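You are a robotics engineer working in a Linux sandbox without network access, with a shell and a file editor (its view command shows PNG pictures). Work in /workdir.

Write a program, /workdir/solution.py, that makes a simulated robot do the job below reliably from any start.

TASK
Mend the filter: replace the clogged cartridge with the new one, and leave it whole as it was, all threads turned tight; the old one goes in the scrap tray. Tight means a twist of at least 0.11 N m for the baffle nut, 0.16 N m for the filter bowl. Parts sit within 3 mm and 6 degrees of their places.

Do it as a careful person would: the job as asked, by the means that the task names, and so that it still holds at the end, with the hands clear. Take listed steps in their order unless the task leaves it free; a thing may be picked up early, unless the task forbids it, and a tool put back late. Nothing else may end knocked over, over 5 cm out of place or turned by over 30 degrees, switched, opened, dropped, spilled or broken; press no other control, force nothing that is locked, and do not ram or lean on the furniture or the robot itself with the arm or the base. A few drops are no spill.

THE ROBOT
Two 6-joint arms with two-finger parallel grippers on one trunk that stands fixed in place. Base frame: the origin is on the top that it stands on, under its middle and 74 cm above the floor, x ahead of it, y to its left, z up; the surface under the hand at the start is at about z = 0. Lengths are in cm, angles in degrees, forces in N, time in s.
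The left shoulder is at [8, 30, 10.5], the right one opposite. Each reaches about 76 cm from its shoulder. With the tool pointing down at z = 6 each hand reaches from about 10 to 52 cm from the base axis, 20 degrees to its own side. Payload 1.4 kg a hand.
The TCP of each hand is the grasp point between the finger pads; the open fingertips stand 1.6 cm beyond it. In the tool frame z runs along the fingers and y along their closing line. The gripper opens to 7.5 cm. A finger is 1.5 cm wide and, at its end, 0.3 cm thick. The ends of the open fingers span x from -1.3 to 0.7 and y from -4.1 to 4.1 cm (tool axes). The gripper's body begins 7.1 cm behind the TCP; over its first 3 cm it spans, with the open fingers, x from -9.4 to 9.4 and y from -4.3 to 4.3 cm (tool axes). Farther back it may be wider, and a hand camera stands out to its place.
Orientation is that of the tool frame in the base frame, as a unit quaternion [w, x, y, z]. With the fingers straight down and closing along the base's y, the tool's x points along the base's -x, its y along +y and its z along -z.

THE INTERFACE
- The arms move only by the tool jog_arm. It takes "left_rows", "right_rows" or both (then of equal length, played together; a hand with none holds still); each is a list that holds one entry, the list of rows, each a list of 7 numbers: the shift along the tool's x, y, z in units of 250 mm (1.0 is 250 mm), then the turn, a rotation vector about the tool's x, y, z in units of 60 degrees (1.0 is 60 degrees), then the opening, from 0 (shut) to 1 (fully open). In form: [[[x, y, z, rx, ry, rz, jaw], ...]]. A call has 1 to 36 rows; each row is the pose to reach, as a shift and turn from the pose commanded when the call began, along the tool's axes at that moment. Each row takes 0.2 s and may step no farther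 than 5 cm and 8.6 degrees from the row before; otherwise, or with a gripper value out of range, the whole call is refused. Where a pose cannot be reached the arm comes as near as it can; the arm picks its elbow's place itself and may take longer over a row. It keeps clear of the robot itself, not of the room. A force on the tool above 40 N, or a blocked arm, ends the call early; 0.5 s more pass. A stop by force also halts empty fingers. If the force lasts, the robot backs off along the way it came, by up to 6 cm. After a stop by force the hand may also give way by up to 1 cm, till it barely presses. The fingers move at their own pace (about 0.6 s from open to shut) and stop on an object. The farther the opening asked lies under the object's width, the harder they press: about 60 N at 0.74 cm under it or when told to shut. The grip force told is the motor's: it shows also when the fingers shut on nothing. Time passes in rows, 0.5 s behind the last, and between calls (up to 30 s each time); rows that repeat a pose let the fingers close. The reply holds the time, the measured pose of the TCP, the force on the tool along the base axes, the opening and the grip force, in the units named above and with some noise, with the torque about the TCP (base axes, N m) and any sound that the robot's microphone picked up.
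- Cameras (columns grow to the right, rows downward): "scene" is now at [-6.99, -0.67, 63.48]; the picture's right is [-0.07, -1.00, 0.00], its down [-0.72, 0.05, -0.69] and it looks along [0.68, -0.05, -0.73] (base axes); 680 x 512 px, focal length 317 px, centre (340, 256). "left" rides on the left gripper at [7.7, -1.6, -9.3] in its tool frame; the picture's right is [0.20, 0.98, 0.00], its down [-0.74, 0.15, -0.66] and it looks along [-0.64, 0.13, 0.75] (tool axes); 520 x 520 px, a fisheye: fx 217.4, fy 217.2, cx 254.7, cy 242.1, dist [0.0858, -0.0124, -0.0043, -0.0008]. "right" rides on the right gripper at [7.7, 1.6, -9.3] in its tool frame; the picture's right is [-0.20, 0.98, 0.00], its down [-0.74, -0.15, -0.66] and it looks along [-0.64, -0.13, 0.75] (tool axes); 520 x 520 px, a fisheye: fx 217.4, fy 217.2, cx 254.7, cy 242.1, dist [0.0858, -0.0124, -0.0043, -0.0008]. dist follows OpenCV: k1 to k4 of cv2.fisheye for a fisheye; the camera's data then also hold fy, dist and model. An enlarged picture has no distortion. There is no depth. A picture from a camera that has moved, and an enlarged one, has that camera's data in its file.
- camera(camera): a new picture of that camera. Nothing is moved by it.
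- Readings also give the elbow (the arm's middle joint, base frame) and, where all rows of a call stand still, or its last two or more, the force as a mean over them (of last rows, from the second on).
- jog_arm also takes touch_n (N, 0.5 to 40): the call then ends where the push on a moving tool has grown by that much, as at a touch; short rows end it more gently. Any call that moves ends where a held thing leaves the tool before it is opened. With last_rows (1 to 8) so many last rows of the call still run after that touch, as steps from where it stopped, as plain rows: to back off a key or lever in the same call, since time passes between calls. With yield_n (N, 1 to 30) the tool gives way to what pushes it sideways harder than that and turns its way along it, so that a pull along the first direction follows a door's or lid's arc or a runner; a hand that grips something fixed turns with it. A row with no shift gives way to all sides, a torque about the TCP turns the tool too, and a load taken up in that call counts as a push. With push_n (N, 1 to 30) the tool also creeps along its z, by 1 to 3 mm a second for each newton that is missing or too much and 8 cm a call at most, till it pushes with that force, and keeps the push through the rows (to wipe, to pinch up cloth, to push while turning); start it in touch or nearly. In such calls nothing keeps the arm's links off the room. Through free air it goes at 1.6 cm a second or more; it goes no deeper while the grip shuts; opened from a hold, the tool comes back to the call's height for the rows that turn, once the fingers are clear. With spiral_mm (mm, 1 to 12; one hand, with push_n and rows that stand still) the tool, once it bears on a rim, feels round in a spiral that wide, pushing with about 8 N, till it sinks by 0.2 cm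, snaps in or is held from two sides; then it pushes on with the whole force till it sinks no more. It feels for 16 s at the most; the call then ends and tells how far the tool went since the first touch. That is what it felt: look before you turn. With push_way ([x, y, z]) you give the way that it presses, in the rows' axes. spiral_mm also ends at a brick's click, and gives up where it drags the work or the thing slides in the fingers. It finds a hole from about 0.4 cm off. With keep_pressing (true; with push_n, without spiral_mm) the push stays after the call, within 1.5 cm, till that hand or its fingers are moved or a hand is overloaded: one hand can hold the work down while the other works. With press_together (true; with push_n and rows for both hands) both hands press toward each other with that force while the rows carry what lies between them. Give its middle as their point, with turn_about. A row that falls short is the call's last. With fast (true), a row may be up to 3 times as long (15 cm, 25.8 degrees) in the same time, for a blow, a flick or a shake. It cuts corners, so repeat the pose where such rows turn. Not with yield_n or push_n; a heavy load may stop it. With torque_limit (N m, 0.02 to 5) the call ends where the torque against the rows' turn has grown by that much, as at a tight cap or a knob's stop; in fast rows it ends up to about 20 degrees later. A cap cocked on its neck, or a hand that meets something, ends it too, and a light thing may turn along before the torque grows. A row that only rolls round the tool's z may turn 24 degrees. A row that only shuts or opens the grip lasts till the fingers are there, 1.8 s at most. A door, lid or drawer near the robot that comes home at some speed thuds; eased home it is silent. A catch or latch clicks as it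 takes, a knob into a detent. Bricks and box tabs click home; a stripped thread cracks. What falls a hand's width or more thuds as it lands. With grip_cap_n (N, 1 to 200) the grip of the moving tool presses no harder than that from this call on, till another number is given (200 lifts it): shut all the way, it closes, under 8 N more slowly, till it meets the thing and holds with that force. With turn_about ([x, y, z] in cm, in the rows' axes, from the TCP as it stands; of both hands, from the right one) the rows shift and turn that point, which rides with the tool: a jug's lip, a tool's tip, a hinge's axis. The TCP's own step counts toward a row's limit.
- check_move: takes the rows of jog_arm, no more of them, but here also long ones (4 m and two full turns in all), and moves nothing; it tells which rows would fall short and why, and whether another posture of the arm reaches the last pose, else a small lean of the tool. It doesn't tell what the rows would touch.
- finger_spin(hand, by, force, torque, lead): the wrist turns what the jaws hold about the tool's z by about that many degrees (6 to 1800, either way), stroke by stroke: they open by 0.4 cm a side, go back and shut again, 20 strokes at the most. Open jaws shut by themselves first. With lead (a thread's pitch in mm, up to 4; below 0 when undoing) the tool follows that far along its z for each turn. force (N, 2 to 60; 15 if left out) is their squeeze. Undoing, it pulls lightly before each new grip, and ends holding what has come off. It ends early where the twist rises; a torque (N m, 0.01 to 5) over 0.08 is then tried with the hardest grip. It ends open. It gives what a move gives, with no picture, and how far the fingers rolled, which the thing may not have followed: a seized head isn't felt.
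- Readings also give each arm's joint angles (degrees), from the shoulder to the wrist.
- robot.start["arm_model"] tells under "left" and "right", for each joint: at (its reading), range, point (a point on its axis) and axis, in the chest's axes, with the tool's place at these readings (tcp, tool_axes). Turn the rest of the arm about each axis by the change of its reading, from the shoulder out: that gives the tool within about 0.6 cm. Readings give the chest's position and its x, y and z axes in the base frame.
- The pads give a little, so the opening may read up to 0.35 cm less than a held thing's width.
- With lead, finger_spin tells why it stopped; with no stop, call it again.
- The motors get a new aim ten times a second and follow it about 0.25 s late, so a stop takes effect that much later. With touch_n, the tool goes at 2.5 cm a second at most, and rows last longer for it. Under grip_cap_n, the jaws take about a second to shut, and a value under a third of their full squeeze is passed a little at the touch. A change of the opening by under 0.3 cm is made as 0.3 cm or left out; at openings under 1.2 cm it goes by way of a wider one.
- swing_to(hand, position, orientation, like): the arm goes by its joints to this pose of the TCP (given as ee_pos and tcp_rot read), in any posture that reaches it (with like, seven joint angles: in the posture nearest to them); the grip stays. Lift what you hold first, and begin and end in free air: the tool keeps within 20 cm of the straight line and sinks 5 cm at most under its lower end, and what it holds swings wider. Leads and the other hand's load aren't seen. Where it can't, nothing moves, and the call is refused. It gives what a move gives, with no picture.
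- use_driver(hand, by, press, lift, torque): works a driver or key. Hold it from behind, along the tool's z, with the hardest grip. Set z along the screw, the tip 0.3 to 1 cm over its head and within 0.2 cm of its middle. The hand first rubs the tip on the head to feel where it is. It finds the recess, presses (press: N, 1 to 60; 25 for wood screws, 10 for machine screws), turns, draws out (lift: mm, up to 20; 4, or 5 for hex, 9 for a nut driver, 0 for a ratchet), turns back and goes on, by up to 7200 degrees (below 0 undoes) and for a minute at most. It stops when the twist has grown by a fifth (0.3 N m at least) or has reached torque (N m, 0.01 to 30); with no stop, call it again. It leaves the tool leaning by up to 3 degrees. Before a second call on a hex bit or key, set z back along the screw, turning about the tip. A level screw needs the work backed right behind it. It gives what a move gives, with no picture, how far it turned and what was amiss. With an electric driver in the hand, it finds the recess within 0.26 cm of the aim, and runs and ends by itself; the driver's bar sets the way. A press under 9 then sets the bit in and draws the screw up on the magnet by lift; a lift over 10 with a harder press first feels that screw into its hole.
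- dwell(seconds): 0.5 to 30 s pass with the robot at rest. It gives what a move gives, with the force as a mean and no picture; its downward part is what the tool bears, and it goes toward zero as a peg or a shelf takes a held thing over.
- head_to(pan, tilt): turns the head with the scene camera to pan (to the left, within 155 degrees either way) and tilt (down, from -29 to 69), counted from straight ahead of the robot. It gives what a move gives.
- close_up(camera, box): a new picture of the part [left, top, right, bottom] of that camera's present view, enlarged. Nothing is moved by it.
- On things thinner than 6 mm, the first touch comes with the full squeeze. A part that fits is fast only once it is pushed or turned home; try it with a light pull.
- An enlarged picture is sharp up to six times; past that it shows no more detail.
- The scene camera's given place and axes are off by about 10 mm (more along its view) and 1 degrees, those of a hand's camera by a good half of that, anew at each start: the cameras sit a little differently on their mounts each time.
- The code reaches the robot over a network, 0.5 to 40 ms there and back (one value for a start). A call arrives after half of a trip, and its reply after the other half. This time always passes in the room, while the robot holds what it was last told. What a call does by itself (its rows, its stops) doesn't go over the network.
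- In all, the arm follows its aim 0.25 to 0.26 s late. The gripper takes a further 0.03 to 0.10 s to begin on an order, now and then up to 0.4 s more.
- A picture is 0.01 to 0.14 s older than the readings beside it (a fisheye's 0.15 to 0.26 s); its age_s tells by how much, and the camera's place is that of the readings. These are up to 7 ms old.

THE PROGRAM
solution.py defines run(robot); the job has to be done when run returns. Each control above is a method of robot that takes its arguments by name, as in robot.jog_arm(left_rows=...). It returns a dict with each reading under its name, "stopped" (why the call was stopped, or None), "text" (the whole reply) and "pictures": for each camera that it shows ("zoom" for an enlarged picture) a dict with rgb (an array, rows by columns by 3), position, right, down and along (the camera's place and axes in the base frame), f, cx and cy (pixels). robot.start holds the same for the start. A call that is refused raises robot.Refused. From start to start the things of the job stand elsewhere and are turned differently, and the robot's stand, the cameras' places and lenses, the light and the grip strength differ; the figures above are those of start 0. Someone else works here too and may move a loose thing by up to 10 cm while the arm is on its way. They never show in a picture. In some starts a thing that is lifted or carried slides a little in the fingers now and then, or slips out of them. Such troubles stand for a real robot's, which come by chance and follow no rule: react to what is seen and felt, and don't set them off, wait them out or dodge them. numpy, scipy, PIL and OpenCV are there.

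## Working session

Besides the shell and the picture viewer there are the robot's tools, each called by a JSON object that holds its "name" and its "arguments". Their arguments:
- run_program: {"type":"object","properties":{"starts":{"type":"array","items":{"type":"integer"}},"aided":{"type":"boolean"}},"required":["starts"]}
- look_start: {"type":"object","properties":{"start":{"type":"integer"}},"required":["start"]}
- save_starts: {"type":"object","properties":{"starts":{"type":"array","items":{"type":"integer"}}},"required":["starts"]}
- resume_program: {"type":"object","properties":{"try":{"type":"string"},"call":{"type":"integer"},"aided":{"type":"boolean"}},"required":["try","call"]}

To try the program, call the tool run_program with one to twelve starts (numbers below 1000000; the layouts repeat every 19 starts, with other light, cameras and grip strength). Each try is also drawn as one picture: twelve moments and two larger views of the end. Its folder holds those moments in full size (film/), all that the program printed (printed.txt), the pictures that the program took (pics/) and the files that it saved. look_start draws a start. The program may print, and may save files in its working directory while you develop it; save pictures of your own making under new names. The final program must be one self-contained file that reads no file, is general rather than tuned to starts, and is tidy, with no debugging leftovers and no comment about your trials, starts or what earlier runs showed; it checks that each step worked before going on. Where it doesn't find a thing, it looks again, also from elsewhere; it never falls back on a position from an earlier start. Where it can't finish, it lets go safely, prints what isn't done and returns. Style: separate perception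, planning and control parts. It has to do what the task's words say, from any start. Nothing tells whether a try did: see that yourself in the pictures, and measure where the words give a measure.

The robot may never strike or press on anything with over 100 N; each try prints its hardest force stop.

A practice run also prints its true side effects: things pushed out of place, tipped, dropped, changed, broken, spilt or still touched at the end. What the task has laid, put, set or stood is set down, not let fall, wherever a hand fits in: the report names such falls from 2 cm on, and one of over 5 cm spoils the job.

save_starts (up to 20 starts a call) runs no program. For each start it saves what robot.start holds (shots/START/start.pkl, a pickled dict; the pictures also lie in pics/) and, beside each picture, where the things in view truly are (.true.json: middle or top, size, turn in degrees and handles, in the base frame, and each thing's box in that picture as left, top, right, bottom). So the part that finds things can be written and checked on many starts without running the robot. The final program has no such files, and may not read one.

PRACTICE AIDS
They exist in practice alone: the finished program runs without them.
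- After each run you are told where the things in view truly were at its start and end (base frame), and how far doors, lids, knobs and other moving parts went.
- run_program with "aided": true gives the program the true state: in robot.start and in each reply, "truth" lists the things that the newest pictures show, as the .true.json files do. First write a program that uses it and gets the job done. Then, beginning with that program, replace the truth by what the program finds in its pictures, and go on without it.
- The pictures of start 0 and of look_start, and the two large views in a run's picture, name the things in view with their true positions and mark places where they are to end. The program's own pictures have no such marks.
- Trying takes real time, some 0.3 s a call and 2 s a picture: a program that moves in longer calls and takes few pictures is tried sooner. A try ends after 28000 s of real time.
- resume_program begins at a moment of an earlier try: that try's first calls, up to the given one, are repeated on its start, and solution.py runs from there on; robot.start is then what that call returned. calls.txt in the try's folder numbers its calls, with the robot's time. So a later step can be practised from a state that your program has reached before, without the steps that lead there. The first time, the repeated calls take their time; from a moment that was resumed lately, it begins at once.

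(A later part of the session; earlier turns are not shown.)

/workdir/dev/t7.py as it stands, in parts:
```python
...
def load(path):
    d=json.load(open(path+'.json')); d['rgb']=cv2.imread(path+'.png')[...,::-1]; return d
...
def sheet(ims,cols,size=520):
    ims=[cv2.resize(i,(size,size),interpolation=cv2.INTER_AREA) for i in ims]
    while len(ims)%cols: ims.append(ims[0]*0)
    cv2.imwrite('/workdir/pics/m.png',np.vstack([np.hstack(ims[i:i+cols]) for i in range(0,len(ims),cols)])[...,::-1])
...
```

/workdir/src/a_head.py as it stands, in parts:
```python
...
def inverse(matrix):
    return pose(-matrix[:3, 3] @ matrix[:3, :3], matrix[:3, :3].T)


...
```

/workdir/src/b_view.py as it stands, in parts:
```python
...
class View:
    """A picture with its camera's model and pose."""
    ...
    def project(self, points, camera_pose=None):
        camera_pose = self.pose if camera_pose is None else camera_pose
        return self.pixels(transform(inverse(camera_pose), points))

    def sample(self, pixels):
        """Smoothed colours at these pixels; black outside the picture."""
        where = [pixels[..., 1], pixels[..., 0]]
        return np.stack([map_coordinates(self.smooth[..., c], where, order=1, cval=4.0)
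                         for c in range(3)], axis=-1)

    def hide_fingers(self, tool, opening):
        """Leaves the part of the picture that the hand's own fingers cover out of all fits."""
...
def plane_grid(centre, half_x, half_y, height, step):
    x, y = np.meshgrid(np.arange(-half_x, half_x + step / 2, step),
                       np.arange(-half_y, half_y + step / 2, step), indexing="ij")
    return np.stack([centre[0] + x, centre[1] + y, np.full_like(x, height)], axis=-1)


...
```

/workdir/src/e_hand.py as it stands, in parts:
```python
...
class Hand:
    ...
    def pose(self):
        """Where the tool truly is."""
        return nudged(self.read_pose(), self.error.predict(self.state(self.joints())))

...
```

{"name": "run_program", "arguments": {"starts": [0,1,2,3,4,6,7,8], "aided": true}}

```text
start 0: the program ran to its end; ended at 16 s after 16 calls; force stops 0; side effects: none; picture: runs/024_start0/film.png
truly, at the start (base frame, cm): cartridge middle [31.7, -8.8, 2.5], turned -68.0 degrees; baffle nut middle [34.0, -1.0, 9.0], turned -90.0 degrees; filter bowl middle [34.0, -1.0, 9.0], turned -90.0 degrees; bowl guard middle [34.0, -1.0, 7.9], turned -90.0 degrees; scrap tray top [37.8, 9.0, 1.2], turned 4.0 degrees; grey t-shirt middle [30.7, 46.7, 4.4], its own corners (two of the hem, then the upper outer ends) [[31.6, 37.3, 0.4], [28.8, 47.7, 0.2], [43.6, 38.6, 1.2], [24.8, 39.8, 0.1]], the middle of its top edge [34.0, 57.7, 0.4], 12% lying open; scrap tray middle [37.8, 9.0, 2.2], turned 4.0 degrees; yellow cloth middle [26.6, -48.0, 1.7], its own corners [[36.7, -45.4, 0.8], [34.6, -53.5, 0.1], [21.4, -51.5, 0.1], [21.7, -37.9, 0.1]], 29% lying open; filter head middle [34.0, -1.0, 5.2], turned -90.0 degrees;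 filter leaflet middle [58.8, -4.7, 13.3], turned -90.0 degrees; filter service board middle [34.0, -1.0, 1.0], turned -90.0 degrees
truly, at the end (base frame, cm): cartridge middle [31.7, -8.8, 2.5], turned -68.0 degrees; baffle nut middle [34.0, -1.0, 9.0], turned -90.0 degrees; filter bowl middle [34.0, -1.0, 9.0], turned -90.0 degrees; bowl guard middle [34.0, -1.0, 7.9], turned -90.0 degrees; clogged cartridge middle [34.0, -1.0, 6.6], turned -90.0 degrees; scrap tray top [37.8, 9.0, 1.2], turned 4.0 degrees; filter head middle [34.0, -1.0, 5.2], turned -90.0 degrees; filter service board middle [34.0, -1.0, 1.0], turned -90.0 degrees; scrap tray middle [37.8, 9.0, 2.2], turned 4.0 degrees; filter leaflet middle [58.8, -4.7, 13.3], turned -90.0 degrees; grey t-shirt middle [30.7, 46.7, 4.4], its own corners (two of the hem, then the upper outer ends) [[31.6, 37.3, 0.4], [28.8, 47.7, 0.2], [43.6, 38.6, 1.2], [24.8, 39.8, 0.1]], the middle of its top edge [34.0, 57.7, 0.4], 12% lying open
True
True

start 1: the program ran to its end; ended at 16 s after 16 calls; force stops 0; side effects: none; picture: runs/024_start1/film.png
truly, at the start (base frame, cm): cartridge middle [29.5, 12.0, 2.5], turned -21.0 degrees; baffle nut middle [29.0, 4.0, 9.0], turned -90.0 degrees; filter bowl middle [29.0, 4.0, 9.0], turned -90.0 degrees; bowl guard middle [29.0, 4.0, 7.9], turned -90.0 degrees; scrap tray top [33.5, -13.5, 1.2], turned -90.0 degrees; scrap tray middle [33.5, -13.5, 2.2], turned -90.0 degrees; yellow cloth middle [21.6, -43.0, 1.7], its own corners [[31.7, -40.4, 0.8], [29.6, -48.5, 0.1], [16.4, -46.5, 0.1], [16.7, -32.9, 0.1]], 29% lying open; filter leaflet middle [53.1, 6.9, 13.3], turned -87.0 degrees; grey t-shirt middle [25.7, 51.7, 4.4],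 its own corners (two of the hem, then the upper outer ends) [[26.6, 42.3, 0.4], [23.8, 52.7, 0.2], [38.6, 43.6, 1.2], [19.8, 44.8, 0.1]], the middle of its top edge [29.0, 62.7, 0.4], 12% lying open; filter head middle [29.0, 4.0, 5.2], turned -90.0 degrees; filter service board middle [29.0, 4.0, 1.0], turned -90.0 degrees
truly, at the end (base frame, cm): cartridge middle [29.5, 12.0, 2.5], turned -21.0 degrees; baffle nut middle [29.0, 4.0, 9.0], turned -90.0 degrees; filter bowl middle [29.0, 4.0, 9.0], turned -90.0 degrees; bowl guard middle [29.0, 4.0, 7.9], turned -90.0 degrees; clogged cartridge middle [29.0, 4.0, 6.6], turned -90.0 degrees; scrap tray top [33.5, -13.5, 1.2], turned -90.0 degrees; filter head middle [29.0, 4.0, 5.2], turned -90.0 degrees; filter service board middle [29.0, 4.0, 1.0], turned -90.0 degrees; scrap tray middle [33.5, -13.5, 2.2], turned -90.0 degrees; filter leaflet middle [53.1, 6.9, 13.3], turned -87.0 degrees; yellow cloth middle [21.6, -43.0, 1.7], its own corners [[31.7, -40.4, 0.8], [29.6, -48.5, 0.1], [16.4, -46.5, 0.1], [16.7, -32.9, 0.1]], 29% lying open
True
True

start 2: the program ran to its end; ended at 17 s after 16 calls; force stops 0; side effects: none; picture: runs/024_start2/film.png
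truly, at the start (base frame, cm): cartridge middle [40.6, 22.6, 2.5], turned -75.0 degrees; baffle nut middle [34.0, 14.0, 9.0], turned -90.0 degrees; filter bowl middle [34.0, 14.0, 9.0], turned -90.0 degrees; bowl guard middle [34.0, 14.0, 7.9], turned -90.0 degrees; clogged cartridge middle [34.0, 14.0, 6.6], turned -90.0 degrees; scrap tray top [38.5, -3.5, 1.2], turned -90.0 degrees; yellow cloth middle [26.6, -33.0, 1.7], its own corners [[36.7, -30.4, 0.8], [34.6, -38.5, 0.1], [21.4, -36.5, 0.1], [21.7, -22.9, 0.1]], 29% lying open; filter head middle [34.0, 14.0, 5.2], turned -90.0 degrees; filter service board middle [34.0, 14.0, 1.0], turned -90.0 degrees; scrap tray middle [38.5, -3.5, 2.2], turned -90.0 degrees; filter leaflet middle [60.6, 9.4, 13.3], turned -91.0 degrees; grey t-shirt middle [30.7, 61.7, 4.4], its own corners (two of the hem, then the upper outer ends) [[31.6, 52.3, 0.4], [28.8, 62.7, 0.2], [43.6, 53.6, 1.2], [24.8, 54.8, 0.1]], the middle of its top edge [34.0, 72.7, 0.4], 12% lying open
truly, at the end (base frame, cm): cartridge middle [40.6, 22.6, 2.5], turned -75.0 degrees; baffle nut middle [34.0, 14.0, 9.0], turned -90.0 degrees; filter bowl middle [34.0, 14.0, 9.0], turned -90.0 degrees; bowl guard middle [34.0, 14.0, 7.9], turned -90.0 degrees; clogged cartridge middle [34.0, 14.0, 6.6], turned -90.0 degrees; scrap tray top [38.5, -3.5, 1.2], turned -90.0 degrees; filter head middle [34.0, 14.0, 5.2], turned -90.0 degrees; filter service board middle [34.0, 14.0, 1.0], turned -90.0 degrees; scrap tray middle [38.5, -3.5, 2.2], turned -90.0 degrees; filter leaflet middle [60.6, 9.4, 13.3], turned -91.0 degrees; yellow cloth middle [26.6, -33.0, 1.7], its own corners [[36.7, -30.4, 0.8], [34.6, -38.5, 0.1], [21.4, -36.5, 0.1],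 [21.7, -22.9, 0.1]], 29% lying open
True
True

start 3: the program ran to its end; ended at 16 s after 16 calls; force stops 0; side effects: none; picture: runs/024_start3/film.png
truly, at the start (base frame, cm): cartridge middle [36.1, 12.8, 2.5], turned -68.0 degrees; baffle nut middle [34.0, 4.0, 9.0], turned -90.0 degrees; filter bowl middle [34.0, 4.0, 9.0], turned -90.0 degrees; bowl guard middle [34.0, 4.0, 7.9], turned -90.0 degrees; scrap tray top [38.5, -13.5, 1.2], turned -90.0 degrees; scrap tray middle [38.5, -13.5, 2.2], turned -90.0 degrees; yellow cloth middle [26.6, -43.0, 1.7], its own corners [[36.7, -40.4, 0.8], [34.6, -48.5, 0.1], [21.4, -46.5, 0.1], [21.7, -32.9, 0.1]], 29% lying open; grey t-shirt middle [30.7, 51.7, 4.4], its own corners (two of the hem, then the upper outer ends) [[31.6, 42.3, 0.4], [28.8, 52.7, 0.2], [43.6, 43.6, 1.2], [24.8, 44.8, 0.1]], the middle of its top edge [34.0, 62.7, 0.4], 12% lying open; filter head middle [34.0, 4.0, 5.2], turned -90.0 degrees; filter service board middle [34.0, 4.0, 1.0], turned -90.0 degrees; filter leaflet middle [60.2, -1.9, 13.3], turned -95.0 degrees
truly, at the end (base frame, cm): cartridge middle [36.1, 12.8, 2.5], turned -68.0 degrees; baffle nut middle [34.0, 4.0, 9.0], turned -90.0 degrees; filter bowl middle [34.0, 4.0, 9.0], turned -90.0 degrees; bowl guard middle [34.0, 4.0, 7.9], turned -90.0 degrees; clogged cartridge middle [34.0, 4.0, 6.6], turned -90.0 degrees; scrap tray top [38.5, -13.5, 1.2], turned -90.0 degrees; filter head middle [34.0, 4.0, 5.2], turned -90.0 degrees; filter service board middle [34.0, 4.0, 1.0], turned -90.0 degrees; scrap tray middle [38.5, -13.5, 2.2], turned -90.0 degrees; filter leaflet middle [60.2, -1.9, 13.3], turned -95.0 degrees; yellow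 cloth middle [26.6, -43.0, 1.7], its own corners [[36.7, -40.4, 0.8], [34.6, -48.5, 0.1], [21.4, -46.5, 0.1], [21.7, -32.9, 0.1]], 29% lying open
True
False

start 4: the program ran to its end; ended at 16 s after 16 calls; force stops 0; side effects: none; picture: runs/024_start4/film.png
truly, at the start (base frame, cm): cartridge middle [29.8, 14.2, 2.5], turned -107.0 degrees; baffle nut middle [34.0, -1.0, 9.0], turned -90.0 degrees; filter bowl middle [34.0, -1.0, 9.0], turned -90.0 degrees; bowl guard middle [34.0, -1.0, 7.9], turned -90.0 degrees; scrap tray top [38.5, -18.5, 1.2], turned -90.0 degrees; scrap tray middle [38.5, -18.5, 2.2], turned -90.0 degrees; grey t-shirt middle [30.7, 46.7, 4.4], its own corners (two of the hem, then the upper outer ends) [[31.6, 37.3, 0.4], [28.8, 47.7, 0.2], [43.6, 38.6, 1.2], [24.8, 39.8, 0.1]], the middle of its top edge [34.0, 57.7, 0.4], 12% lying open; yellow cloth middle [26.6, -48.0, 1.7], its own corners [[36.7, -45.4, 0.8], [34.6, -53.5, 0.1], [21.4, -51.5, 0.1], [21.7, -37.9, 0.1]], 29% lying open; filter leaflet middle [60.0, -6.9, 13.3], turned -86.0 degrees; filter head middle [34.0, -1.0, 5.2], turned -90.0 degrees; filter service board middle [34.0, -1.0, 1.0], turned -90.0 degrees
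truly, at the end (base frame, cm): cartridge middle [29.8, 14.2, 2.5], turned -107.0 degrees; baffle nut middle [34.0, -1.0, 9.0], turned -90.0 degrees; filter bowl middle [34.0, -1.0, 9.0], turned -90.0 degrees; bowl guard middle [34.0, -1.0, 7.9], turned -90.0 degrees; clogged cartridge middle [34.0, -1.0, 6.6], turned -90.0 degrees; scrap tray top [38.5, -18.5, 1.2], turned -90.0 degrees; filter head middle [34.0, -1.0, 5.2], turned -90.0 degrees; filter service board middle [34.0, -1.0, 1.0], turned -90.0 degrees; scrap tray middle [38.5, -18.5, 2.2], turned -90.0 degrees; filter leaflet middle [60.0, -6.9, 13.3], turned -86.0 degrees; yellow cloth middle [26.6, -48.0, 1.7], its own corners [[36.7, -45.4, 0.8], [34.6, -53.5, 0.1], [21.4, -51.5, 0.1], [21.7, -37.9, 0.1]], 29% lying open
True
False

start 6: the program ran to its end; ended at 16 s after 16 calls; force stops 0; side effects: none; picture: runs/024_start6/film.png
truly, at the start (base frame, cm): cartridge middle [36.8, 20.2, 2.5], turned -144.0 degrees; baffle nut middle [34.0, 4.0, 9.0], turned -90.0 degrees; filter bowl middle [34.0, 4.0, 9.0], turned -90.0 degrees; bowl guard middle [34.0, 4.0, 7.9], turned -90.0 degrees; scrap tray top [38.5, -13.5, 1.2], turned -90.0 degrees; scrap tray middle [38.5, -13.5, 2.2], turned -90.0 degrees; yellow cloth middle [26.6, -43.0, 1.7], its own corners [[36.7, -40.4, 0.8], [34.6, -48.5, 0.1], [21.4, -46.5, 0.1], [21.7, -32.9, 0.1]], 29% lying open; grey t-shirt middle [30.7, 51.7, 4.4], its own corners (two of the hem, then the upper outer ends) [[31.6, 42.3, 0.4], [28.8, 52.7, 0.2], [43.6, 43.6, 1.2], [24.8, 44.8, 0.1]], the middle of its top edge [34.0, 62.7, 0.4], 12% lying open; filter head middle [34.0, 4.0, 5.2], turned -90.0 degrees; filter service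 board middle [34.0, 4.0, 1.0], turned -90.0 degrees; filter leaflet middle [56.6, -0.9, 13.3], turned -89.0 degrees
truly, at the end (base frame, cm): cartridge middle [36.8, 20.2, 2.5], turned -144.0 degrees; baffle nut middle [34.0, 4.0, 9.0], turned -90.0 degrees; filter bowl middle [34.0, 4.0, 9.0], turned -90.0 degrees; bowl guard middle [34.0, 4.0, 7.9], turned -90.0 degrees; clogged cartridge middle [34.0, 4.0, 6.6], turned -90.0 degrees; scrap tray top [38.5, -13.5, 1.2], turned -90.0 degrees; filter head middle [34.0, 4.0, 5.2], turned -90.0 degrees; filter service board middle [34.0, 4.0, 1.0], turned -90.0 degrees; scrap tray middle [38.5, -13.5, 2.2], turned -90.0 degrees; filter leaflet middle [56.6, -0.9, 13.3], turned -89.0 degrees; yellow cloth middle [26.6, -43.0, 1.7], its own corners [[36.7, -40.4, 0.8], [34.6, -48.5, 0.1], [21.4, -46.5, 0.1], [21.7, -32.9, 0.1]], 29% lying open
True
False

start 7: the program ran to its end; ended at 16 s after 16 calls; force stops 0; side effects: none; picture: runs/024_start7/film.png
truly, at the start (base frame, cm): cartridge middle [26.5, 16.0, 2.5], turned 137.0 degrees; baffle nut middle [29.0, 4.0, 9.0], turned -90.0 degrees; filter bowl middle [29.0, 4.0, 9.0], turned -90.0 degrees; bowl guard middle [29.0, 4.0, 7.9], turned -90.0 degrees; scrap tray top [33.5, -13.5, 1.2], turned -90.0 degrees; scrap tray middle [33.5, -13.5, 2.2], turned -90.0 degrees; yellow cloth middle [21.6, -43.0, 1.7], its own corners [[31.7, -40.4, 0.8], [29.6, -48.5, 0.1], [16.4, -46.5, 0.1], [16.7, -32.9, 0.1]], 29% lying open; filter leaflet middle [51.5, -4.9, 13.3], turned -90.0 degrees; grey t-shirt middle [25.7, 51.7, 4.4], its own corners (two of the hem, then the upper outer ends) [[26.6, 42.3, 0.4], [23.8, 52.7, 0.2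], [38.6, 43.6, 1.2], [19.8, 44.8, 0.1]], the middle of its top edge [29.0, 62.7, 0.4], 12% lying open; filter head middle [29.0, 4.0, 5.2], turned -90.0 degrees; filter service board middle [29.0, 4.0, 1.0], turned -90.0 degrees
truly, at the end (base frame, cm): cartridge middle [26.5, 16.0, 2.5], turned 137.0 degrees; baffle nut middle [29.0, 4.0, 9.0], turned -90.0 degrees; filter bowl middle [29.0, 4.0, 9.0], turned -90.0 degrees; bowl guard middle [29.0, 4.0, 7.9], turned -90.0 degrees; clogged cartridge middle [29.0, 4.0, 6.6], turned -90.0 degrees; scrap tray top [33.5, -13.5, 1.2], turned -90.0 degrees; filter head middle [29.0, 4.0, 5.2], turned -90.0 degrees; filter service board middle [29.0, 4.0, 1.0], turned -90.0 degrees; scrap tray middle [33.5, -13.5, 2.2], turned -90.0 degrees; filter leaflet middle [51.5, -4.9, 13.3], turned -90.0 degrees; yellow cloth middle [21.6, -43.0, 1.7], its own corners [[31.7, -40.4, 0.8], [29.6, -48.5, 0.1], [16.4, -46.5, 0.1], [16.7, -32.9, 0.1]], 29% lying open
True
True

start 8: the program ran to its end; ended at 16 s after 16 calls; force stops 0; side effects: none; picture: runs/024_start8/film.png
truly, at the start (base frame, cm): cartridge middle [33.9, 17.4, 2.5], turned -106.0 degrees; baffle nut middle [34.0, 4.0, 9.0], turned -90.0 degrees; filter bowl middle [34.0, 4.0, 9.0], turned -90.0 degrees; bowl guard middle [34.0, 4.0, 7.9], turned -90.0 degrees; clogged cartridge middle [34.0, 4.0, 6.6], turned -90.0 degrees; scrap tray top [38.5, -13.5, 1.2], turned -90.0 degrees; scrap tray middle [38.5, -13.5, 2.2], turned -90.0 degrees; yellow cloth middle [26.6, -43.0, 1.7], its own corners [[36.7, -40.4, 0.8], [34.6, -48.5, 0.1], [21.4, -46.5, 0.1], [21.7, -32.9, 0.1]], 29% lying open; grey t-shirt middle [30.7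, 51.7, 4.4], its own corners (two of the hem, then the upper outer ends) [[31.6, 42.3, 0.4], [28.8, 52.7, 0.2], [43.6, 43.6, 1.2], [24.8, 44.8, 0.1]], the middle of its top edge [34.0, 62.7, 0.4], 12% lying open; filter head middle [34.0, 4.0, 5.2], turned -90.0 degrees; filter service board middle [34.0, 4.0, 1.0], turned -90.0 degrees; filter leaflet middle [60.5, 3.1, 13.3], turned -95.0 degrees
truly, at the end (base frame, cm): cartridge middle [33.9, 17.4, 2.5], turned -106.0 degrees; baffle nut middle [34.0, 4.0, 9.0], turned -90.0 degrees; filter bowl middle [34.0, 4.0, 9.0], turned -90.0 degrees; bowl guard middle [34.0, 4.0, 7.9], turned -90.0 degrees; clogged cartridge middle [34.0, 4.0, 6.6], turned -90.0 degrees; scrap tray top [38.5, -13.5, 1.2], turned -90.0 degrees; filter head middle [34.0, 4.0, 5.2], turned -90.0 degrees; filter service board middle [34.0, 4.0, 1.0], turned -90.0 degrees; scrap tray middle [38.5, -13.5, 2.2], turned -90.0 degrees; filter leaflet middle [60.5, 3.1, 13.3], turned -95.0 degrees; yellow cloth middle [26.6, -43.0, 1.7], its own corners [[36.7, -40.4, 0.8], [34.6, -48.5, 0.1], [21.4, -46.5, 0.1], [21.7, -32.9, 0.1]], 29% lying open
True
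False
```

```bash
cd /workdir && ls runs/024_start3/pics/*.png; python3 - <<'E'
import sys;sys.path.insert(0,'/workdir/dev')
from t7 import *
import glob
ims=[]
for s in (0,3,4,8):
    z=sorted(glob.glob(f'/workdir/runs/024_start{s}/pics/*zoom.png'))
    L=pickle.load(open(f'/workdir/runs/024_start{s}/log.pkl','rb'))
    ims+=[cv2.imread(z[1])[...,::-1],L[0]['pic']['rgb'],L[1]['pic']['rgb'],L[3]['pic']['rgb']]
sheet(ims,4,400)
E
```

```text
runs/024_start3/pics/000_left.png
runs/024_start3/pics/000_right.png
runs/024_start3/pics/000_scene.png
runs/024_start3/pics/003_zoom.png
runs/024_start3/pics/004_left.png
runs/024_start3/pics/008_zoom.png
runs/024_start3/pics/009_right.png
runs/024_start3/pics/010_left.png
runs/024_start3/pics/011_right.png
runs/024_start3/pics/014_left.png
runs/024_start3/pics/015_zoom.png
runs/024_start3/pics/017_left.png
runs/024_start3/pics/018_zoom.png
```

View /workdir/pics/m.png

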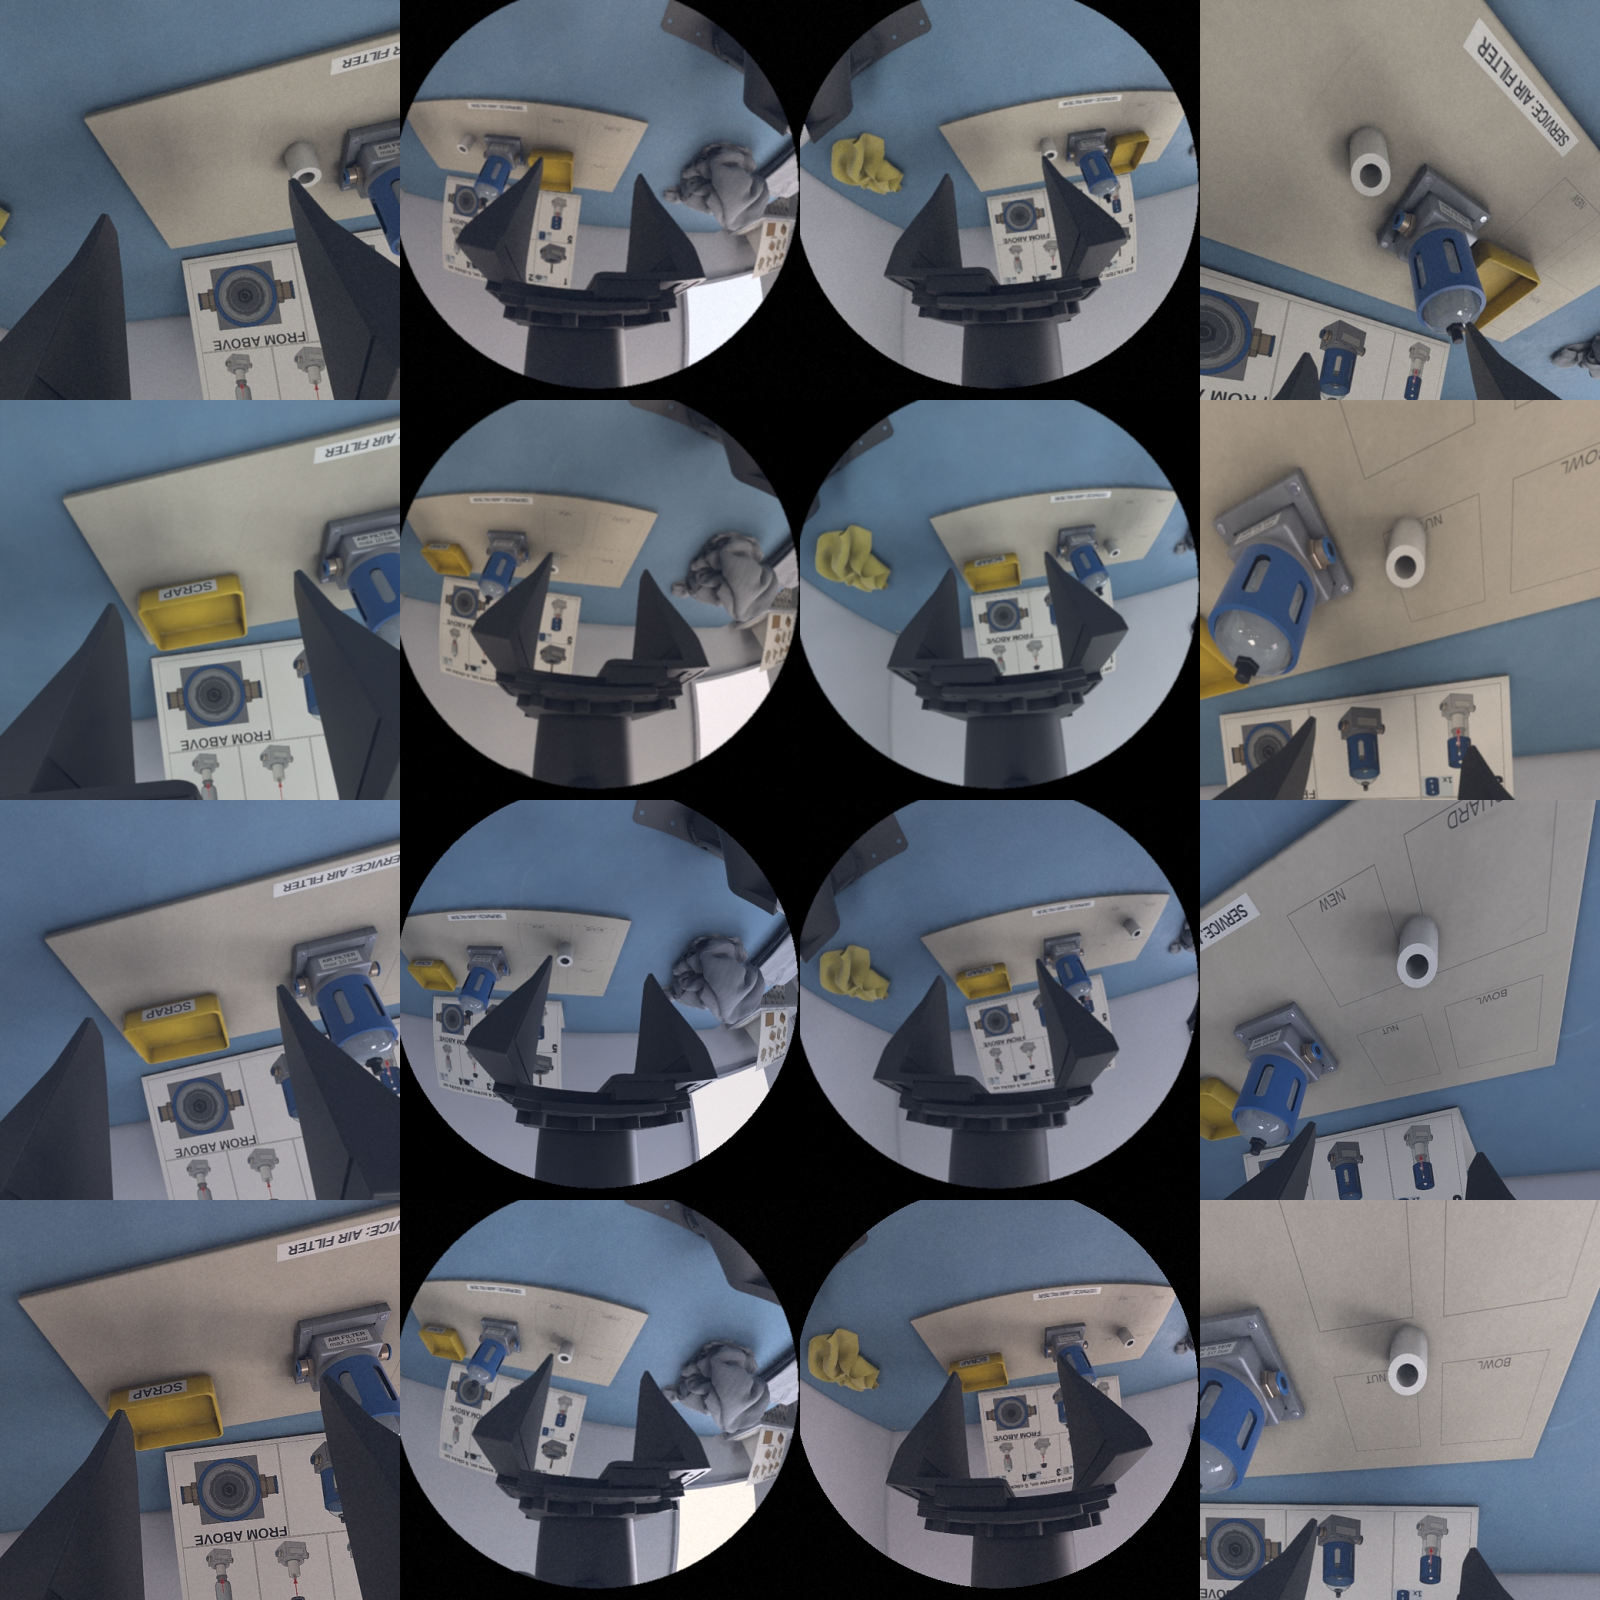

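```bash
cd /workdir && cat > dev/data.py <<'E'
import sys;sys.path.insert(0,'/workdir');sys.path.insert(0,'/workdir/dev')
from t7 import *
import glob
def entries(pattern):
    for f in sorted(glob.glob(f'/workdir/runs/{pattern}/log.pkl')):
        for i,e in enumerate(pickle.load(open(f,'rb'))):
            if 'pic' in e: e['id']=f.split('/')[-2].replace('_start','s')+':%d'%i; yield e
def true_of(e,name):
    for t in e['truth'] or []:
        if t['name']==name and 'centre' in t:
            o=next((u['centre'] for u in e['truth'] if u['name']=='filter service board'),e['origin'])
            return np.array(t['centre'])-[o[0],o[1],0],t['tilt'],t
def view_of(e):
    v=View(e['pic'],e['cam'] if 'cam' in e else e['tool']@e['mount']); v.hide_fingers(v.pose@inverse(e['mount']),e['width']); return v
E
cat > dev/t10.py <<'E'
from data import *
np.set_printoptions(precision=2,suppress=True,linewidth=200)
def col(v,pts):
    px=v.project(pts);ok=(px>3).all(1)&(px<np.array(v.rgb.shape[1::-1])-4).all(1)
    px=px[ok]; px=px[~v.hidden[px[:,1].astype(int),px[:,0].astype(int)]]
    return np.median(v.sample(px),axis=0) if len(px)>3 else None
def f(c,b):
    if c is None: return '        -         '
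    r=np.log(c/b); return '[%5.2f %5.2f %5.2f]'%(r.mean(),r[0]-r[2],r[1]-(r[0]+r[2])/2)
for e in list(entries('024*'))+list(entries('01[68]*')):
    if not('zoom' in e['name'] or e['name'] in('nut above','bowl parked','old held','new above','new held','new over','nut held','bowl up')): continue
    v=view_of(e);b=col(v,plane_grid((0,0),10,24,.8,.5).reshape(-1,3))
    out=[]
    for n,r,h in(('cartridge',1.3,3.4),('bowl guard',2.6,5.8),('baffle nut',1.2,1.5),('clogged cartridge',1.3,3.4),('filter bowl',2.2,9.4)):
        t=true_of(e,n)
        if t is None or ('zoom' in e['name'] and r in (1.2,2.2) or 'zoom' in e['name'] and n[:2]=='cl'): continue
        c=t[0];a=np.arctan2(*(v.pose[:2,3]-c[:2])[::-1])+np.linspace(-1.2,1.2,15)
        side=np.vstack([c+np.c_[r*np.cos(a),r*np.sin(a),0*a+z*h] for z in(-.3,-.1,.1)])
        out.append(n[:9]+' '+f(col(v,side),b))
        if n=='cartridge':
            a=np.linspace(0,6.28,20)
            out.append('top '+f(col(v,c+np.c_[np.cos(a),np.sin(a),0*a+1.7]),b)+' bore '+f(col(v,c+np.c_[.4*np.cos(a),.4*np.sin(a),0*a+1.7]),b))
    print(e['id'],e['name'][:8],b.round(),*out)
E
cd dev && python3 t10.py
```

```text
024s0:3 high zoo [139. 132. 124.] cartridge [-0.18 -0.07 -0.01] top [ 0.25 -0.08 -0.00] bore [-0.73 -0.17 -0.03] bowl guar [-0.67 -0.68 -0.07]
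024s0:5 filter z [132. 125. 116.] cartridge         -          top         -          bore         -          bowl guar [-0.50 -0.59 -0.09]
024s1:3 high zoo [108. 107. 110.] cartridge [ 0.02 -0.04  0.01] top [ 0.31 -0.07  0.01] bore [-0.64 -0.16 -0.01] bowl guar [-0.47 -0.79 -0.03]
024s1:5 filter z [102.  99. 107.] cartridge         -          top         -          bore         -          bowl guar [-0.36 -0.69  0.01]
024s2:3 high zoo [114. 114. 112.] cartridge [-0.11 -0.07 -0.02] top [ 0.27 -0.07 -0.01] bore [-0.77 -0.20 -0.03] bowl guar [-0.47 -0.84 -0.04]
024s2:5 filter z [89. 88. 92.] cartridge [ 0.16 -0.02  0.03] top [ 0.56 -0.04  0.02] bore [-0.41 -0.12  0.00] bowl guar [-0.34 -0.71 -0.01]
024s3:3 high zoo [140. 129. 120.] cartridge [-0.00 -0.03  0.00] top [ 0.33 -0.06  0.01] bore [-0.67 -0.11 -0.02] bowl guar [-0.40 -0.62 -0.05]
024s3:5 filter z [131. 117. 109.] cartridge         -          top         -          bore         -          bowl guar [-0.35 -0.66 -0.04]
024s4:3 high zoo [124. 121. 123.] cartridge [-0.10 -0.06 -0.00] top [ 0.33 -0.08 -0.00] bore [-0.76 -0.18 -0.02] bowl guar [-0.51 -0.90 -0.01]
024s4:5 filter z [105. 101. 103.] cartridge         -          top         -          bore         -          bowl guar [-0.34 -0.62  0.01]
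024s6:3 high zoo [115. 110. 106.] cartridge [ 0.00 -0.06 -0.01] top [ 0.32 -0.08 -0.01] bore [-0.76 -0.21 -0.04] bowl guar         -         
024s6:5 filter z [115. 106. 110.] cartridge         -          top         -          bore         -          bowl guar [-0.31 -0.67  0.01]
024s7:3 high zoo [126. 117. 114.] cartridge [-0.01 -0.04  0.00] top [ 0.32 -0.07 -0.00] bore [-0.72 -0.19 -0.03] bowl guar [-0.49 -0.82 -0.02]
024s7:5 filter z [116. 104. 107.] cartridge         -          top         -          bore         -          bowl guar [-0.34 -0.65  0.03]
024s8:3 high zoo [150. 145. 142.] cartridge [-0.15 -0.06 -0.01] top [ 0.32 -0.07 -0.01] bore [-0.75 -0.18 -0.03] bowl guar [-0.50 -0.90 -0.01]
024s8:5 filter z [113. 105. 104.] cartridge         -          top         -          bore         -          bowl guar [-0.33 -0.59  0.00]
016s5:1 bowl up [106. 103. 104.] cartridge         -          top         -          bore         -          bowl guar         -          baffle nu [-0.13 -0.25  0.01] clogged c [-0.16 -0.18 -0.00] filter bo [-0.01 -0.18  0.01]
016s5:2 bowl up [107. 102. 102.] cartridge         -          top         -          bore         -          bowl guar         -          baffle nu [-0.87 -0.41 -0.04] clogged c [-0.60  0.23 -0.06] filter bo [ 0.01 -0.24  0.01]
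016s5:5 bowl par [106. 105. 105.] cartridge         -          top         -          bore         -          bowl guar         -          baffle nu         -          clogged c         -          filter bo [-0.08 -0.12  0.00]
016s5:6 nut abov [117. 112. 109.] cartridge         -          top         -          bore         -          bowl guar         -          baffle nu [-0.87 -0.43 -0.05] clogged c [-0.60  0.17 -0.07] filter bo         -         
016s5:8 nut held [120. 115. 113.] cartridge         -          top         -          bore         -          bowl guar         -          baffle nu [-0.87 -0.44 -0.05] clogged c [-0.56  0.22 -0.06] filter bo         -         
018s5:0 old held [103.  97.  96.] cartridge         -          top         -          bore         -          bowl guar         -          baffle nu         -          clogged c [-0.57  0.18 -0.07] filter bo         -         
018s5:7 new abov [106. 104. 104.] cartridge [ 0.06 -0.04 -0.00] top [ 0.39 -0.04  0.00] bore [-0.36 -0.09 -0.01] bowl guar [-0.64 -0.63 -0.04] baffle nu [-1.10 -0.47 -0.07] clogged c         -          filter bo [-0.04 -0.22 -0.01]
018s5:9 new held [106. 107. 107.] cartridge [ 0.09 -0.01 -0.01] top [-0.32 -0.08 -0.03] bore [-0.47 -0.10 -0.03] bowl guar [-0.63 -0.45 -0.07] baffle nu [-0.94 -0.34 -0.06] clogged c         -          filter bo [-0.01 -0.25 -0.01]
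018s5:10 new over [116. 113. 110.] cartridge [ 0.31 -0.08 -0.00] top [-0.36 -0.14 -0.02] bore [-0.45 -0.14 -0.02] bowl guar         -          baffle nu [-1.02 -0.45 -0.06] clogged c [-0.96 -0.11 -0.14] filter bo         -         
018s5:14 nut abov [112. 110. 107.] cartridge         -          top         -          bore         -          bowl guar         -          baffle nu [-1.04 -0.41 -0.08] clogged c         -          filter bo [-0.20 -0.15 -0.01]
018s5:15 nut held [108. 107. 104.] cartridge         -          top         -          bore         -          bowl guar         -          baffle nu [-1.04 -0.44 -0.08] clogged c         -          filter bo         -         
```

```bash
cd /workdir && tail -32 runs/015_start5/solution.py | cut -c1-200; grep -n "TRUE\|SHOT" runs/015_start5/printed.txt | cut -c1-120 | sed -n 1,50p; echo; tail -14 runs/016_start5/solution.py | cut -c1-200; head -14 runs/016_start5/printed.txt | cut -c1-200
```

```text
def run(robot):
    link, hands = restore(robot, "014_start5", 5)
    A, B = hands["left"], hands["right"]
    z = 8.8
    done = False
    for k in range(4):
        A.set_jaws(0, 25)
        for y in range(-90, 30, 40):
            arc(A, z, z + 0.022, y, y + 40, 15, free=False); z += 0.022
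            A.move(raised(A.pose(), 0.5), free=False)
            t = shot(A, "bowl turned", BO, HD)
            if t[HD][0][2] < 5.32 and t[BO][0][2] > 9.9: done = True; break
            A.move(tool_pose([0, 0, z], y + 40, 15), free=False)
        if done: break
        A.set_jaws(6); arc(A, z, z, 30, -90, 15)
    y = yaw_of(A.pose())
    arc(A, z + 0.5, z + 1.5, y, -30, 15); shot(A, "bowl up", BO, HD)
    A.move(tool_pose([0, 0, 14.7], -30, 15), stride=1); A.look(); shot(A, "bowl up", BO, HD)
    p = tool_pose([5.5, 19.5, 4.7], -10, 15)
    A.move(raised(p, 10), raised(p, 1.0)); A.look(); shot(A, "bowl over", BO)
    A.move(raised(p, -1), stride=0.5, touch_n=4); shot(A, "bowl down", BO)
    A.set_jaws(7.5); A.move(raised(p, 8)); shot(A, "bowl parked", BO)
    A.move(tool_pose([0, 0, 15], -30, 15)); A.look(); shot(A, "nut above", NU, HD)
    z = 10.45
    A.set_jaws(4)
    arc(A, 15, z, -30, -90, 15); A.settle(tool_pose([0, 0, z], -90, 15)); shot(A, "nut open", NU, HD)
    keep(link, hands)
    A.set_jaws(0, 25); shot(A, "nut held", NU, HD)
    for y in range(-90, -50, 5): arc(A, z, z, y, y + 5, 15, free=False)
    arc(A, z, z + 0.03, -50, 30, 15, free=False); shot(A, "nut turned", NU, HD)
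    keep(link, hands)
4:SHOT bowl turned
5:   TRUE filter bowl [0.1 0.  9.8] y -171.0 t 1 [5.1, 14.6]
6:   TRUE filter head [0.  0.  5.8] y -89.0 t 1 [1.4, 10.2]
10:SHOT bowl turned
11:   TRUE filter bowl [0.  0.  9.9] y -131.0 t 0 [5.2, 14.6]
12:   TRUE filter head [0.  0.  5.9] y -89.0 t 0 [1.5, 10.3]
16:SHOT bowl turned
17:   TRUE filter bowl [0.  0.  9.8] y -91.0 t 0 [5.1, 14.5]
18:   TRUE filter head [0.  0.  5.8] y -89.0 t 0 [1.4, 10.1]
25:SHOT bowl turned
26:   TRUE filter bowl [0.  0.  9.6] y -51.0 t 0 [4.9, 14.3]
27:   TRUE filter head [0.  0.  5.5] y -89.0 t 0 [1.2, 9.9]
31:SHOT bowl turned
32:   TRUE filter bowl [0.  0.  9.6] y -12.0 t 0 [4.9, 14.4]
33:   TRUE filter head [0.  0.  5.5] y -89.0 t 0 [1.2, 9.9]
37:SHOT bowl turned
38:   TRUE filter bowl [0.  0.  9.7] y 29.0 t 1 [5.0, 14.5]
39:   TRUE filter head [0.  0.  5.6] y -90.0 t 1 [1.2, 10.0]
46:SHOT bowl turned
47:   TRUE filter bowl [0.1 0.  9.7] y 68.0 t 1 [5.0, 14.4]
48:   TRUE filter head [0.  0.  5.6] y -89.0 t 1 [1.2, 10.0]
52:SHOT bowl turned
53:   TRUE filter bowl [0.  0.  9.7] y 108.0 t 0 [5.0, 14.5]
54:   TRUE filter head [0.  0.  5.6] y -89.0 t 0 [1.2, 9.9]
58:SHOT bowl turned
59:   TRUE filter bowl [ 0.1 -0.1  9.8] y 148.0 t 1 [5.1, 14.6]
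60:   TRUE filter head [0.  0.  5.6] y -89.0 t 1 [1.2, 10.0]
67:SHOT bowl turned
68:   TRUE filter bowl [0.  0.  9.6] y -172.0 t 0 [4.9, 14.3]
69:   TRUE filter head [0.  0.  5.4] y -89.0 t 0 [1.0, 9.7]
73:SHOT bowl turned
74:   TRUE filter bowl [0.  0.  9.6] y -132.0 t 0 [4.9, 14.3]
75:   TRUE filter head [0.  0.  5.4] y -89.0 t 0 [1.0, 9.7]
79:SHOT bowl turned
80:   TRUE filter bowl [0.  0.  9.7] y -92.0 t 0 [5.0, 14.4]
81:   TRUE filter head [0.  0.  5.4] y -89.0 t 0 [1.0, 9.8]
86:SHOT bowl up
87:   TRUE filter bowl [0.  0.  9.4] y -92.0 t 0 [4.7, 14.1]
88:   TRUE filter head [0.  0.  5.2] y -89.0 t 0 [0.8, 9.5]
91:SHOT bowl up
92:   TRUE filter bowl [0.  0.  9.4] y -92.0 t 0 [4.7, 14.1]
93:   TRUE filter head [0.  0.  5.2] y -89.0 t 0 [0.8, 9.5]
96:SHOT bowl over
97:   TRUE filter bowl [0.  1.6 9.8] y -93.0 t 13 [4.7, 14.9]
99:SHOT bowl down
100:   TRUE filter bowl [0.  1.6 9.8] y -93.0 t 13 [4.7, 14.9]
103:SHOT bowl parked
104:   TRUE filter bowl [0.  1.6 9.8] y -93.0 t 13 [4.7, 14.9]
107:SHOT nut above
108:   TRUE baffle nut [-1.6 -4.3 10.2] y -92.0 t 10 [9.2, 11.2]

    A.move(tool_pose([0, 0, 14.7], -30, 15), stride=1); A.look(); shot(A, "bowl up", BO, HD)
    p = tool_pose([5.5, 19.5, 4.7], -10, 15)
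    A.move(raised(p, 10), raised(p, 1.0)); A.look(); shot(A, "bowl over", BO)
    A.move(raised(p, -1), stride=0.5, touch_n=4); shot(A, "bowl down", BO)
    A.set_jaws(7.5); A.move(raised(p, 8)); shot(A, "bowl parked", BO)
    A.move(tool_pose([0, 0, 15], -30, 15)); A.look(); shot(A, "nut above", NU, HD)
    z = 10.45
    A.set_jaws(4)
    arc(A, 15, z, -30, -90, 15); A.settle(tool_pose([0, 0, z], -90, 15)); shot(A, "nut open", NU, HD)
    keep(link, hands)
    A.set_jaws(0, 25); shot(A, "nut held", NU, HD)
    for y in range(-90, -50, 5): arc(A, z, z, y, y + 5, 15, free=False)
    arc(A, z, z + 0.03, -50, 30, 15, free=False); shot(A, "nut turned", NU, HD)
    keep(link, hands)
  l t238 1 [-0.04 0.05 8.76 y-90 l15 s-0] lag [-0.02 0.09 0.02|-0.0 0.3 -0.0] F -0 0 -0.0 Tz -0.02 w 4.32 22 j4 64 
  l t240 11 [-0.03 -0.02 8.81 y-50 l15 s-0] lag [-0.04 -0.03 -0.01|-0.4 0.1 -0.4] F -1 1 0.4 Tz -0.02 w 4.32 22 j4 56 
  l t241 3 [-0.13 0.03 9.15 y-50 l15 s-0] lag [-0.10 0.05 -0.16|-0.0 0.3 -0.0] F -1 0 -2.2 Tz 0.02 w 4.32 22 j4 57 
SHOT bowl turned
   TRUE filter bowl [-0.1  0.1 10. ] y -54.0 t 0 [5.3, 14.7]
   TRUE filter head [0.  0.  5.2] y -90.0 t 0 [0.8, 9.5]
  l t243 6 [-0.00 -0.02 10.57 y-30 l15 s-0] lag [0.00 -0.03 0.24|-0.2 -0.2 -0.3] F 0 -0 -0.7 Tz 0.0 w 4.32 22 j4 59 
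SHOT bowl up
   TRUE filter bowl [ 0.   0.1 11.5] y -33.0 t 0 [6.8, 16.2]
   TRUE filter head [0.  0.  5.2] y -90.0 t 0 [0.8, 9.5]
  l t245 7 [-0.02 0.09 14.62 y-30 l15 s0] lag [-0.03 0.09 -0.08|0.2 0.0 0.1] F -2 2 -2.3 Tz -0.02 w 4.32 22 j4 69 
fix surprise [-0.00 -0.01 -0.01|-0.1 -0.0 0.1] sd [0.03 0.04 0.02]
SHOT bowl up
   TRUE filter bowl [ 0.   0.2 15.5] y -33.0 t 1 [10.8, 20.2]
```

```bash
cd /workdir && tail -18 runs/017_start5/solution.py | cut -c1-200; grep -v "head" runs/017_start5/printed.txt | cut -c1-170 | tail -52 | head -36
```

```text
        A.set_jaws(4); arc2(A, z, z, 30, -90, 15, 1.1)
        A.set_jaws(0, 25)
        arc2(A, z, z + 0.033, -90, 30, 15, 1.1, free=False); z += 0.033
        if k < 3: continue
        A.move(raised(A.pose(), 0.5), free=False)
        t = shot(A, "nut turned", NU, HD)
        if t[HD][0][2] < 5.32 and t[NU][0][2] > 9.45: done = True; break
        z = 9.5 + (t[NU][0][2] - t[HD][0][2] - 3.85)
        A.move(tipped(tool_pose([0, 0, z], 30, 15), 1.1), free=False)
    if not done: return
    print("strokes", k + 1)
    arc2(A, z + 0.5, z + 2, 30, -30, 15, 1.1); shot(A, "nut up", NU, HD)
    p = tipped(tool_pose([5.5, 9, 2.0], -10, 15), 1.1)
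    A.move(raised(p, 10), raised(p, 1.0)); A.look(); shot(A, "nut over", NU)
    A.move(raised(p, -1), stride=0.5, touch_n=4); shot(A, "nut down", NU)
    A.set_jaws(5); A.move(raised(p, 10)); shot(A, "nut parked", NU)
    A.move(tool_pose([0, 0, 14], -30, 15)); A.look(); shot(A, "old above", OC, HD)
    keep(link, hands)
   TRUE baffle nut [ 0.   0.1 10. ] y -115.0 t 0 [9.2, 10.7]
  l t485 3 [-0.24 -0.12 11.13 y30 l15 s-0] lag [0.00 0.02 0.01|-0.0 -0.3 -0.1] F 2 -0 1.7 Tz -0.04 w 2.39 22 j4 68 
  l t486 1 [-0.27 -0.18 11.11 y30 l15 s-0] lag [-0.02 -0.04 -0.01|0.1 -0.3 -0.2] F -1 1 -0.3 Tz 0.0 w 4.0 0 j4 68 
  l t491 23 [0.02 0.29 11.12 y-89 l15 s-0] lag [0.02 0.00 0.00|-0.3 0.0 0.5] F -3 1 -1.3 Tz 0.05 w 4.0 0 j4 69 
  l t493 1 [-0.09 0.24 11.10 y-90 l15 s-0] lag [-0.09 -0.04 -0.02|-0.3 0.2 0.5] F -0 -0 0.3 Tz 0.01 w 2.39 22 j4 69 
  l t498 23 [-0.23 -0.06 11.13 y30 l15 s-0] lag [0.01 0.08 -0.02|-0.3 -0.2 0.2] F 1 -0 0.7 Tz 0.0 w 2.39 23 j4 68 
  l t499 3 [-0.19 0.02 11.47 y30 l15 s-0] lag [0.03 0.07 -0.16|0.1 0.1 0.1] F -2 1 -3.8 Tz -0.01 w 2.39 22 j4 69 
SHOT nut turned
   TRUE baffle nut [0.  0.1 9.9] y 5.0 t 1 [9.1, 10.7]
  l t500 3 [-0.26 -0.10 11.13 y30 l15 s-0] lag [-0.02 0.04 0.01|-0.2 -0.1 0.5] F 2 -0 0.5 Tz 0.0 w 2.39 22 j4 68 
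  l t501 1 [-0.24 -0.15 11.18 y30 l15 s-0] lag [0.00 -0.01 0.06|-0.3 -0.3 0.3] F 0 1 -0.3 Tz 0.01 w 4.0 0 j4 68 
  l t506 23 [-0.00 0.20 11.02 y-90 l15 s-0] lag [-0.00 -0.08 -0.09|0.0 0.2 0.3] F -1 0 -0.7 Tz 0.0 w 4.0 0 j4 69 
  l t508 1 [-0.01 0.29 11.03 y-90 l15 s-1] lag [-0.01 0.01 -0.08|0.2 0.7 0.3] F -1 0 0.1 Tz -0.04 w 2.39 22 j4 70 
  l t513 23 [-0.21 -0.17 11.04 y30 l15 s0] lag [0.03 -0.03 -0.10|0.1 -0.0 -0.3] F 1 0 0.0 Tz -0.06 w 2.39 22 j4 69 
  l t514 3 [-0.19 -0.17 11.35 y30 l15 s0] lag [0.02 0.00 -0.19|0.1 0.1 0.1] F -1 1 -2.3 Tz 0.0 w 2.39 22 j4 70 
SHOT nut turned
   TRUE baffle nut [0.  0.  9.9] y 124.0 t 0 [9.2, 10.7]
  l t515 3 [-0.21 -0.10 11.01 y30 l15 s0] lag [0.03 0.04 -0.10|0.1 0.1 -0.1] F 2 -1 2.7 Tz -0.04 w 2.39 22 j4 69 
  l t516 1 [-0.25 -0.06 11.02 y30 l15 s0] lag [-0.01 0.08 -0.09|0.2 0.4 -0.1] F -1 0 -0.1 Tz 0.02 w 3.98 0 j4 69 
  l t521 23 [-0.03 0.25 11.16 y-90 l15 s0] lag [-0.02 -0.03 0.04|0.2 -0.2 0.3] F -2 1 -0.8 Tz 0.02 w 3.98 0 j4 69 
  l t523 1 [-0.12 0.20 11.09 y-90 l15 s-0] lag [-0.12 -0.08 -0.02|-0.1 0.3 0.3] F -1 0 -0.1 Tz 0.01 w 2.39 22 j4 69 
  l t528 23 [-0.10 -0.12 11.16 y30 l15 s-0] lag [0.14 0.02 0.01|-0.1 -0.2 0.0] F -3 2 -0.1 Tz -0.02 w 2.39 22 j4 68 
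  l t529 3 [-0.03 -0.07 11.57 y30 l15 s0] lag [0.07 0.04 -0.09|0.2 0.2 0.1] F -3 2 -3.9 Tz -0.01 w 2.39 22 j4 70 
SHOT nut turned
   TRUE baffle nut [ 0.   0.  10.1] y -115.0 t 1 [9.3, 10.9]
  l t530 3 [-0.15 -0.16 11.17 y30 l15 s-0] lag [0.09 -0.02 -0.05|0.0 -0.0 0.1] F 3 -2 0.1 Tz 0.01 w 2.39 22 j4 69 
  l t531 1 [-0.19 -0.17 11.17 y30 l15 s0] lag [0.06 -0.03 -0.05|0.1 -0.0 0.0] F 0 -0 -0.8 Tz 0.0 w 4.0 0 j4 69 
  l t536 23 [0.03 0.28 11.32 y-90 l15 s0] lag [0.03 0.00 0.10|-0.2 -0.3 0.1] F -2 1 -0.9 Tz 0.07 w 4.0 0 j4 69 
  l t538 1 [-0.09 0.26 11.34 y-90 l15 s-0] lag [-0.08 -0.03 0.12|-0.2 0.1 0.2] F -1 0 -0.2 Tz 0.02 w 2.39 23 j4 69 
  l t543 23 [-0.25 -0.17 11.38 y30 l15 s-0] lag [0.00 -0.03 0.12|-0.4 -0.4 -0.1] F -2 2 0.1 Tz 0.0 w 2.39 22 j4 69 
  l t544 3 [-0.34 -0.10 11.86 y30 l15 s-1] lag [-0.10 0.06 -0.02|-0.2 -0.2 0.1] F 1 -0 0.1 Tz 0.01 w 2.39 22 j4 70 
SHOT nut turned
   TRUE baffle nut [-0.2  0.  10.2] y 5.0 t 1 [9.4, 11.0]
strokes 18
  l t548 14 [-0.23 0.01 13.32 y-30 l15 s0] lag [0.02 -0.13 0.08|0.1 -0.1 0.0] F -1 1 -0.9 Tz 0.0 w 2.39 22 j4 66 
SHOT nut up
```

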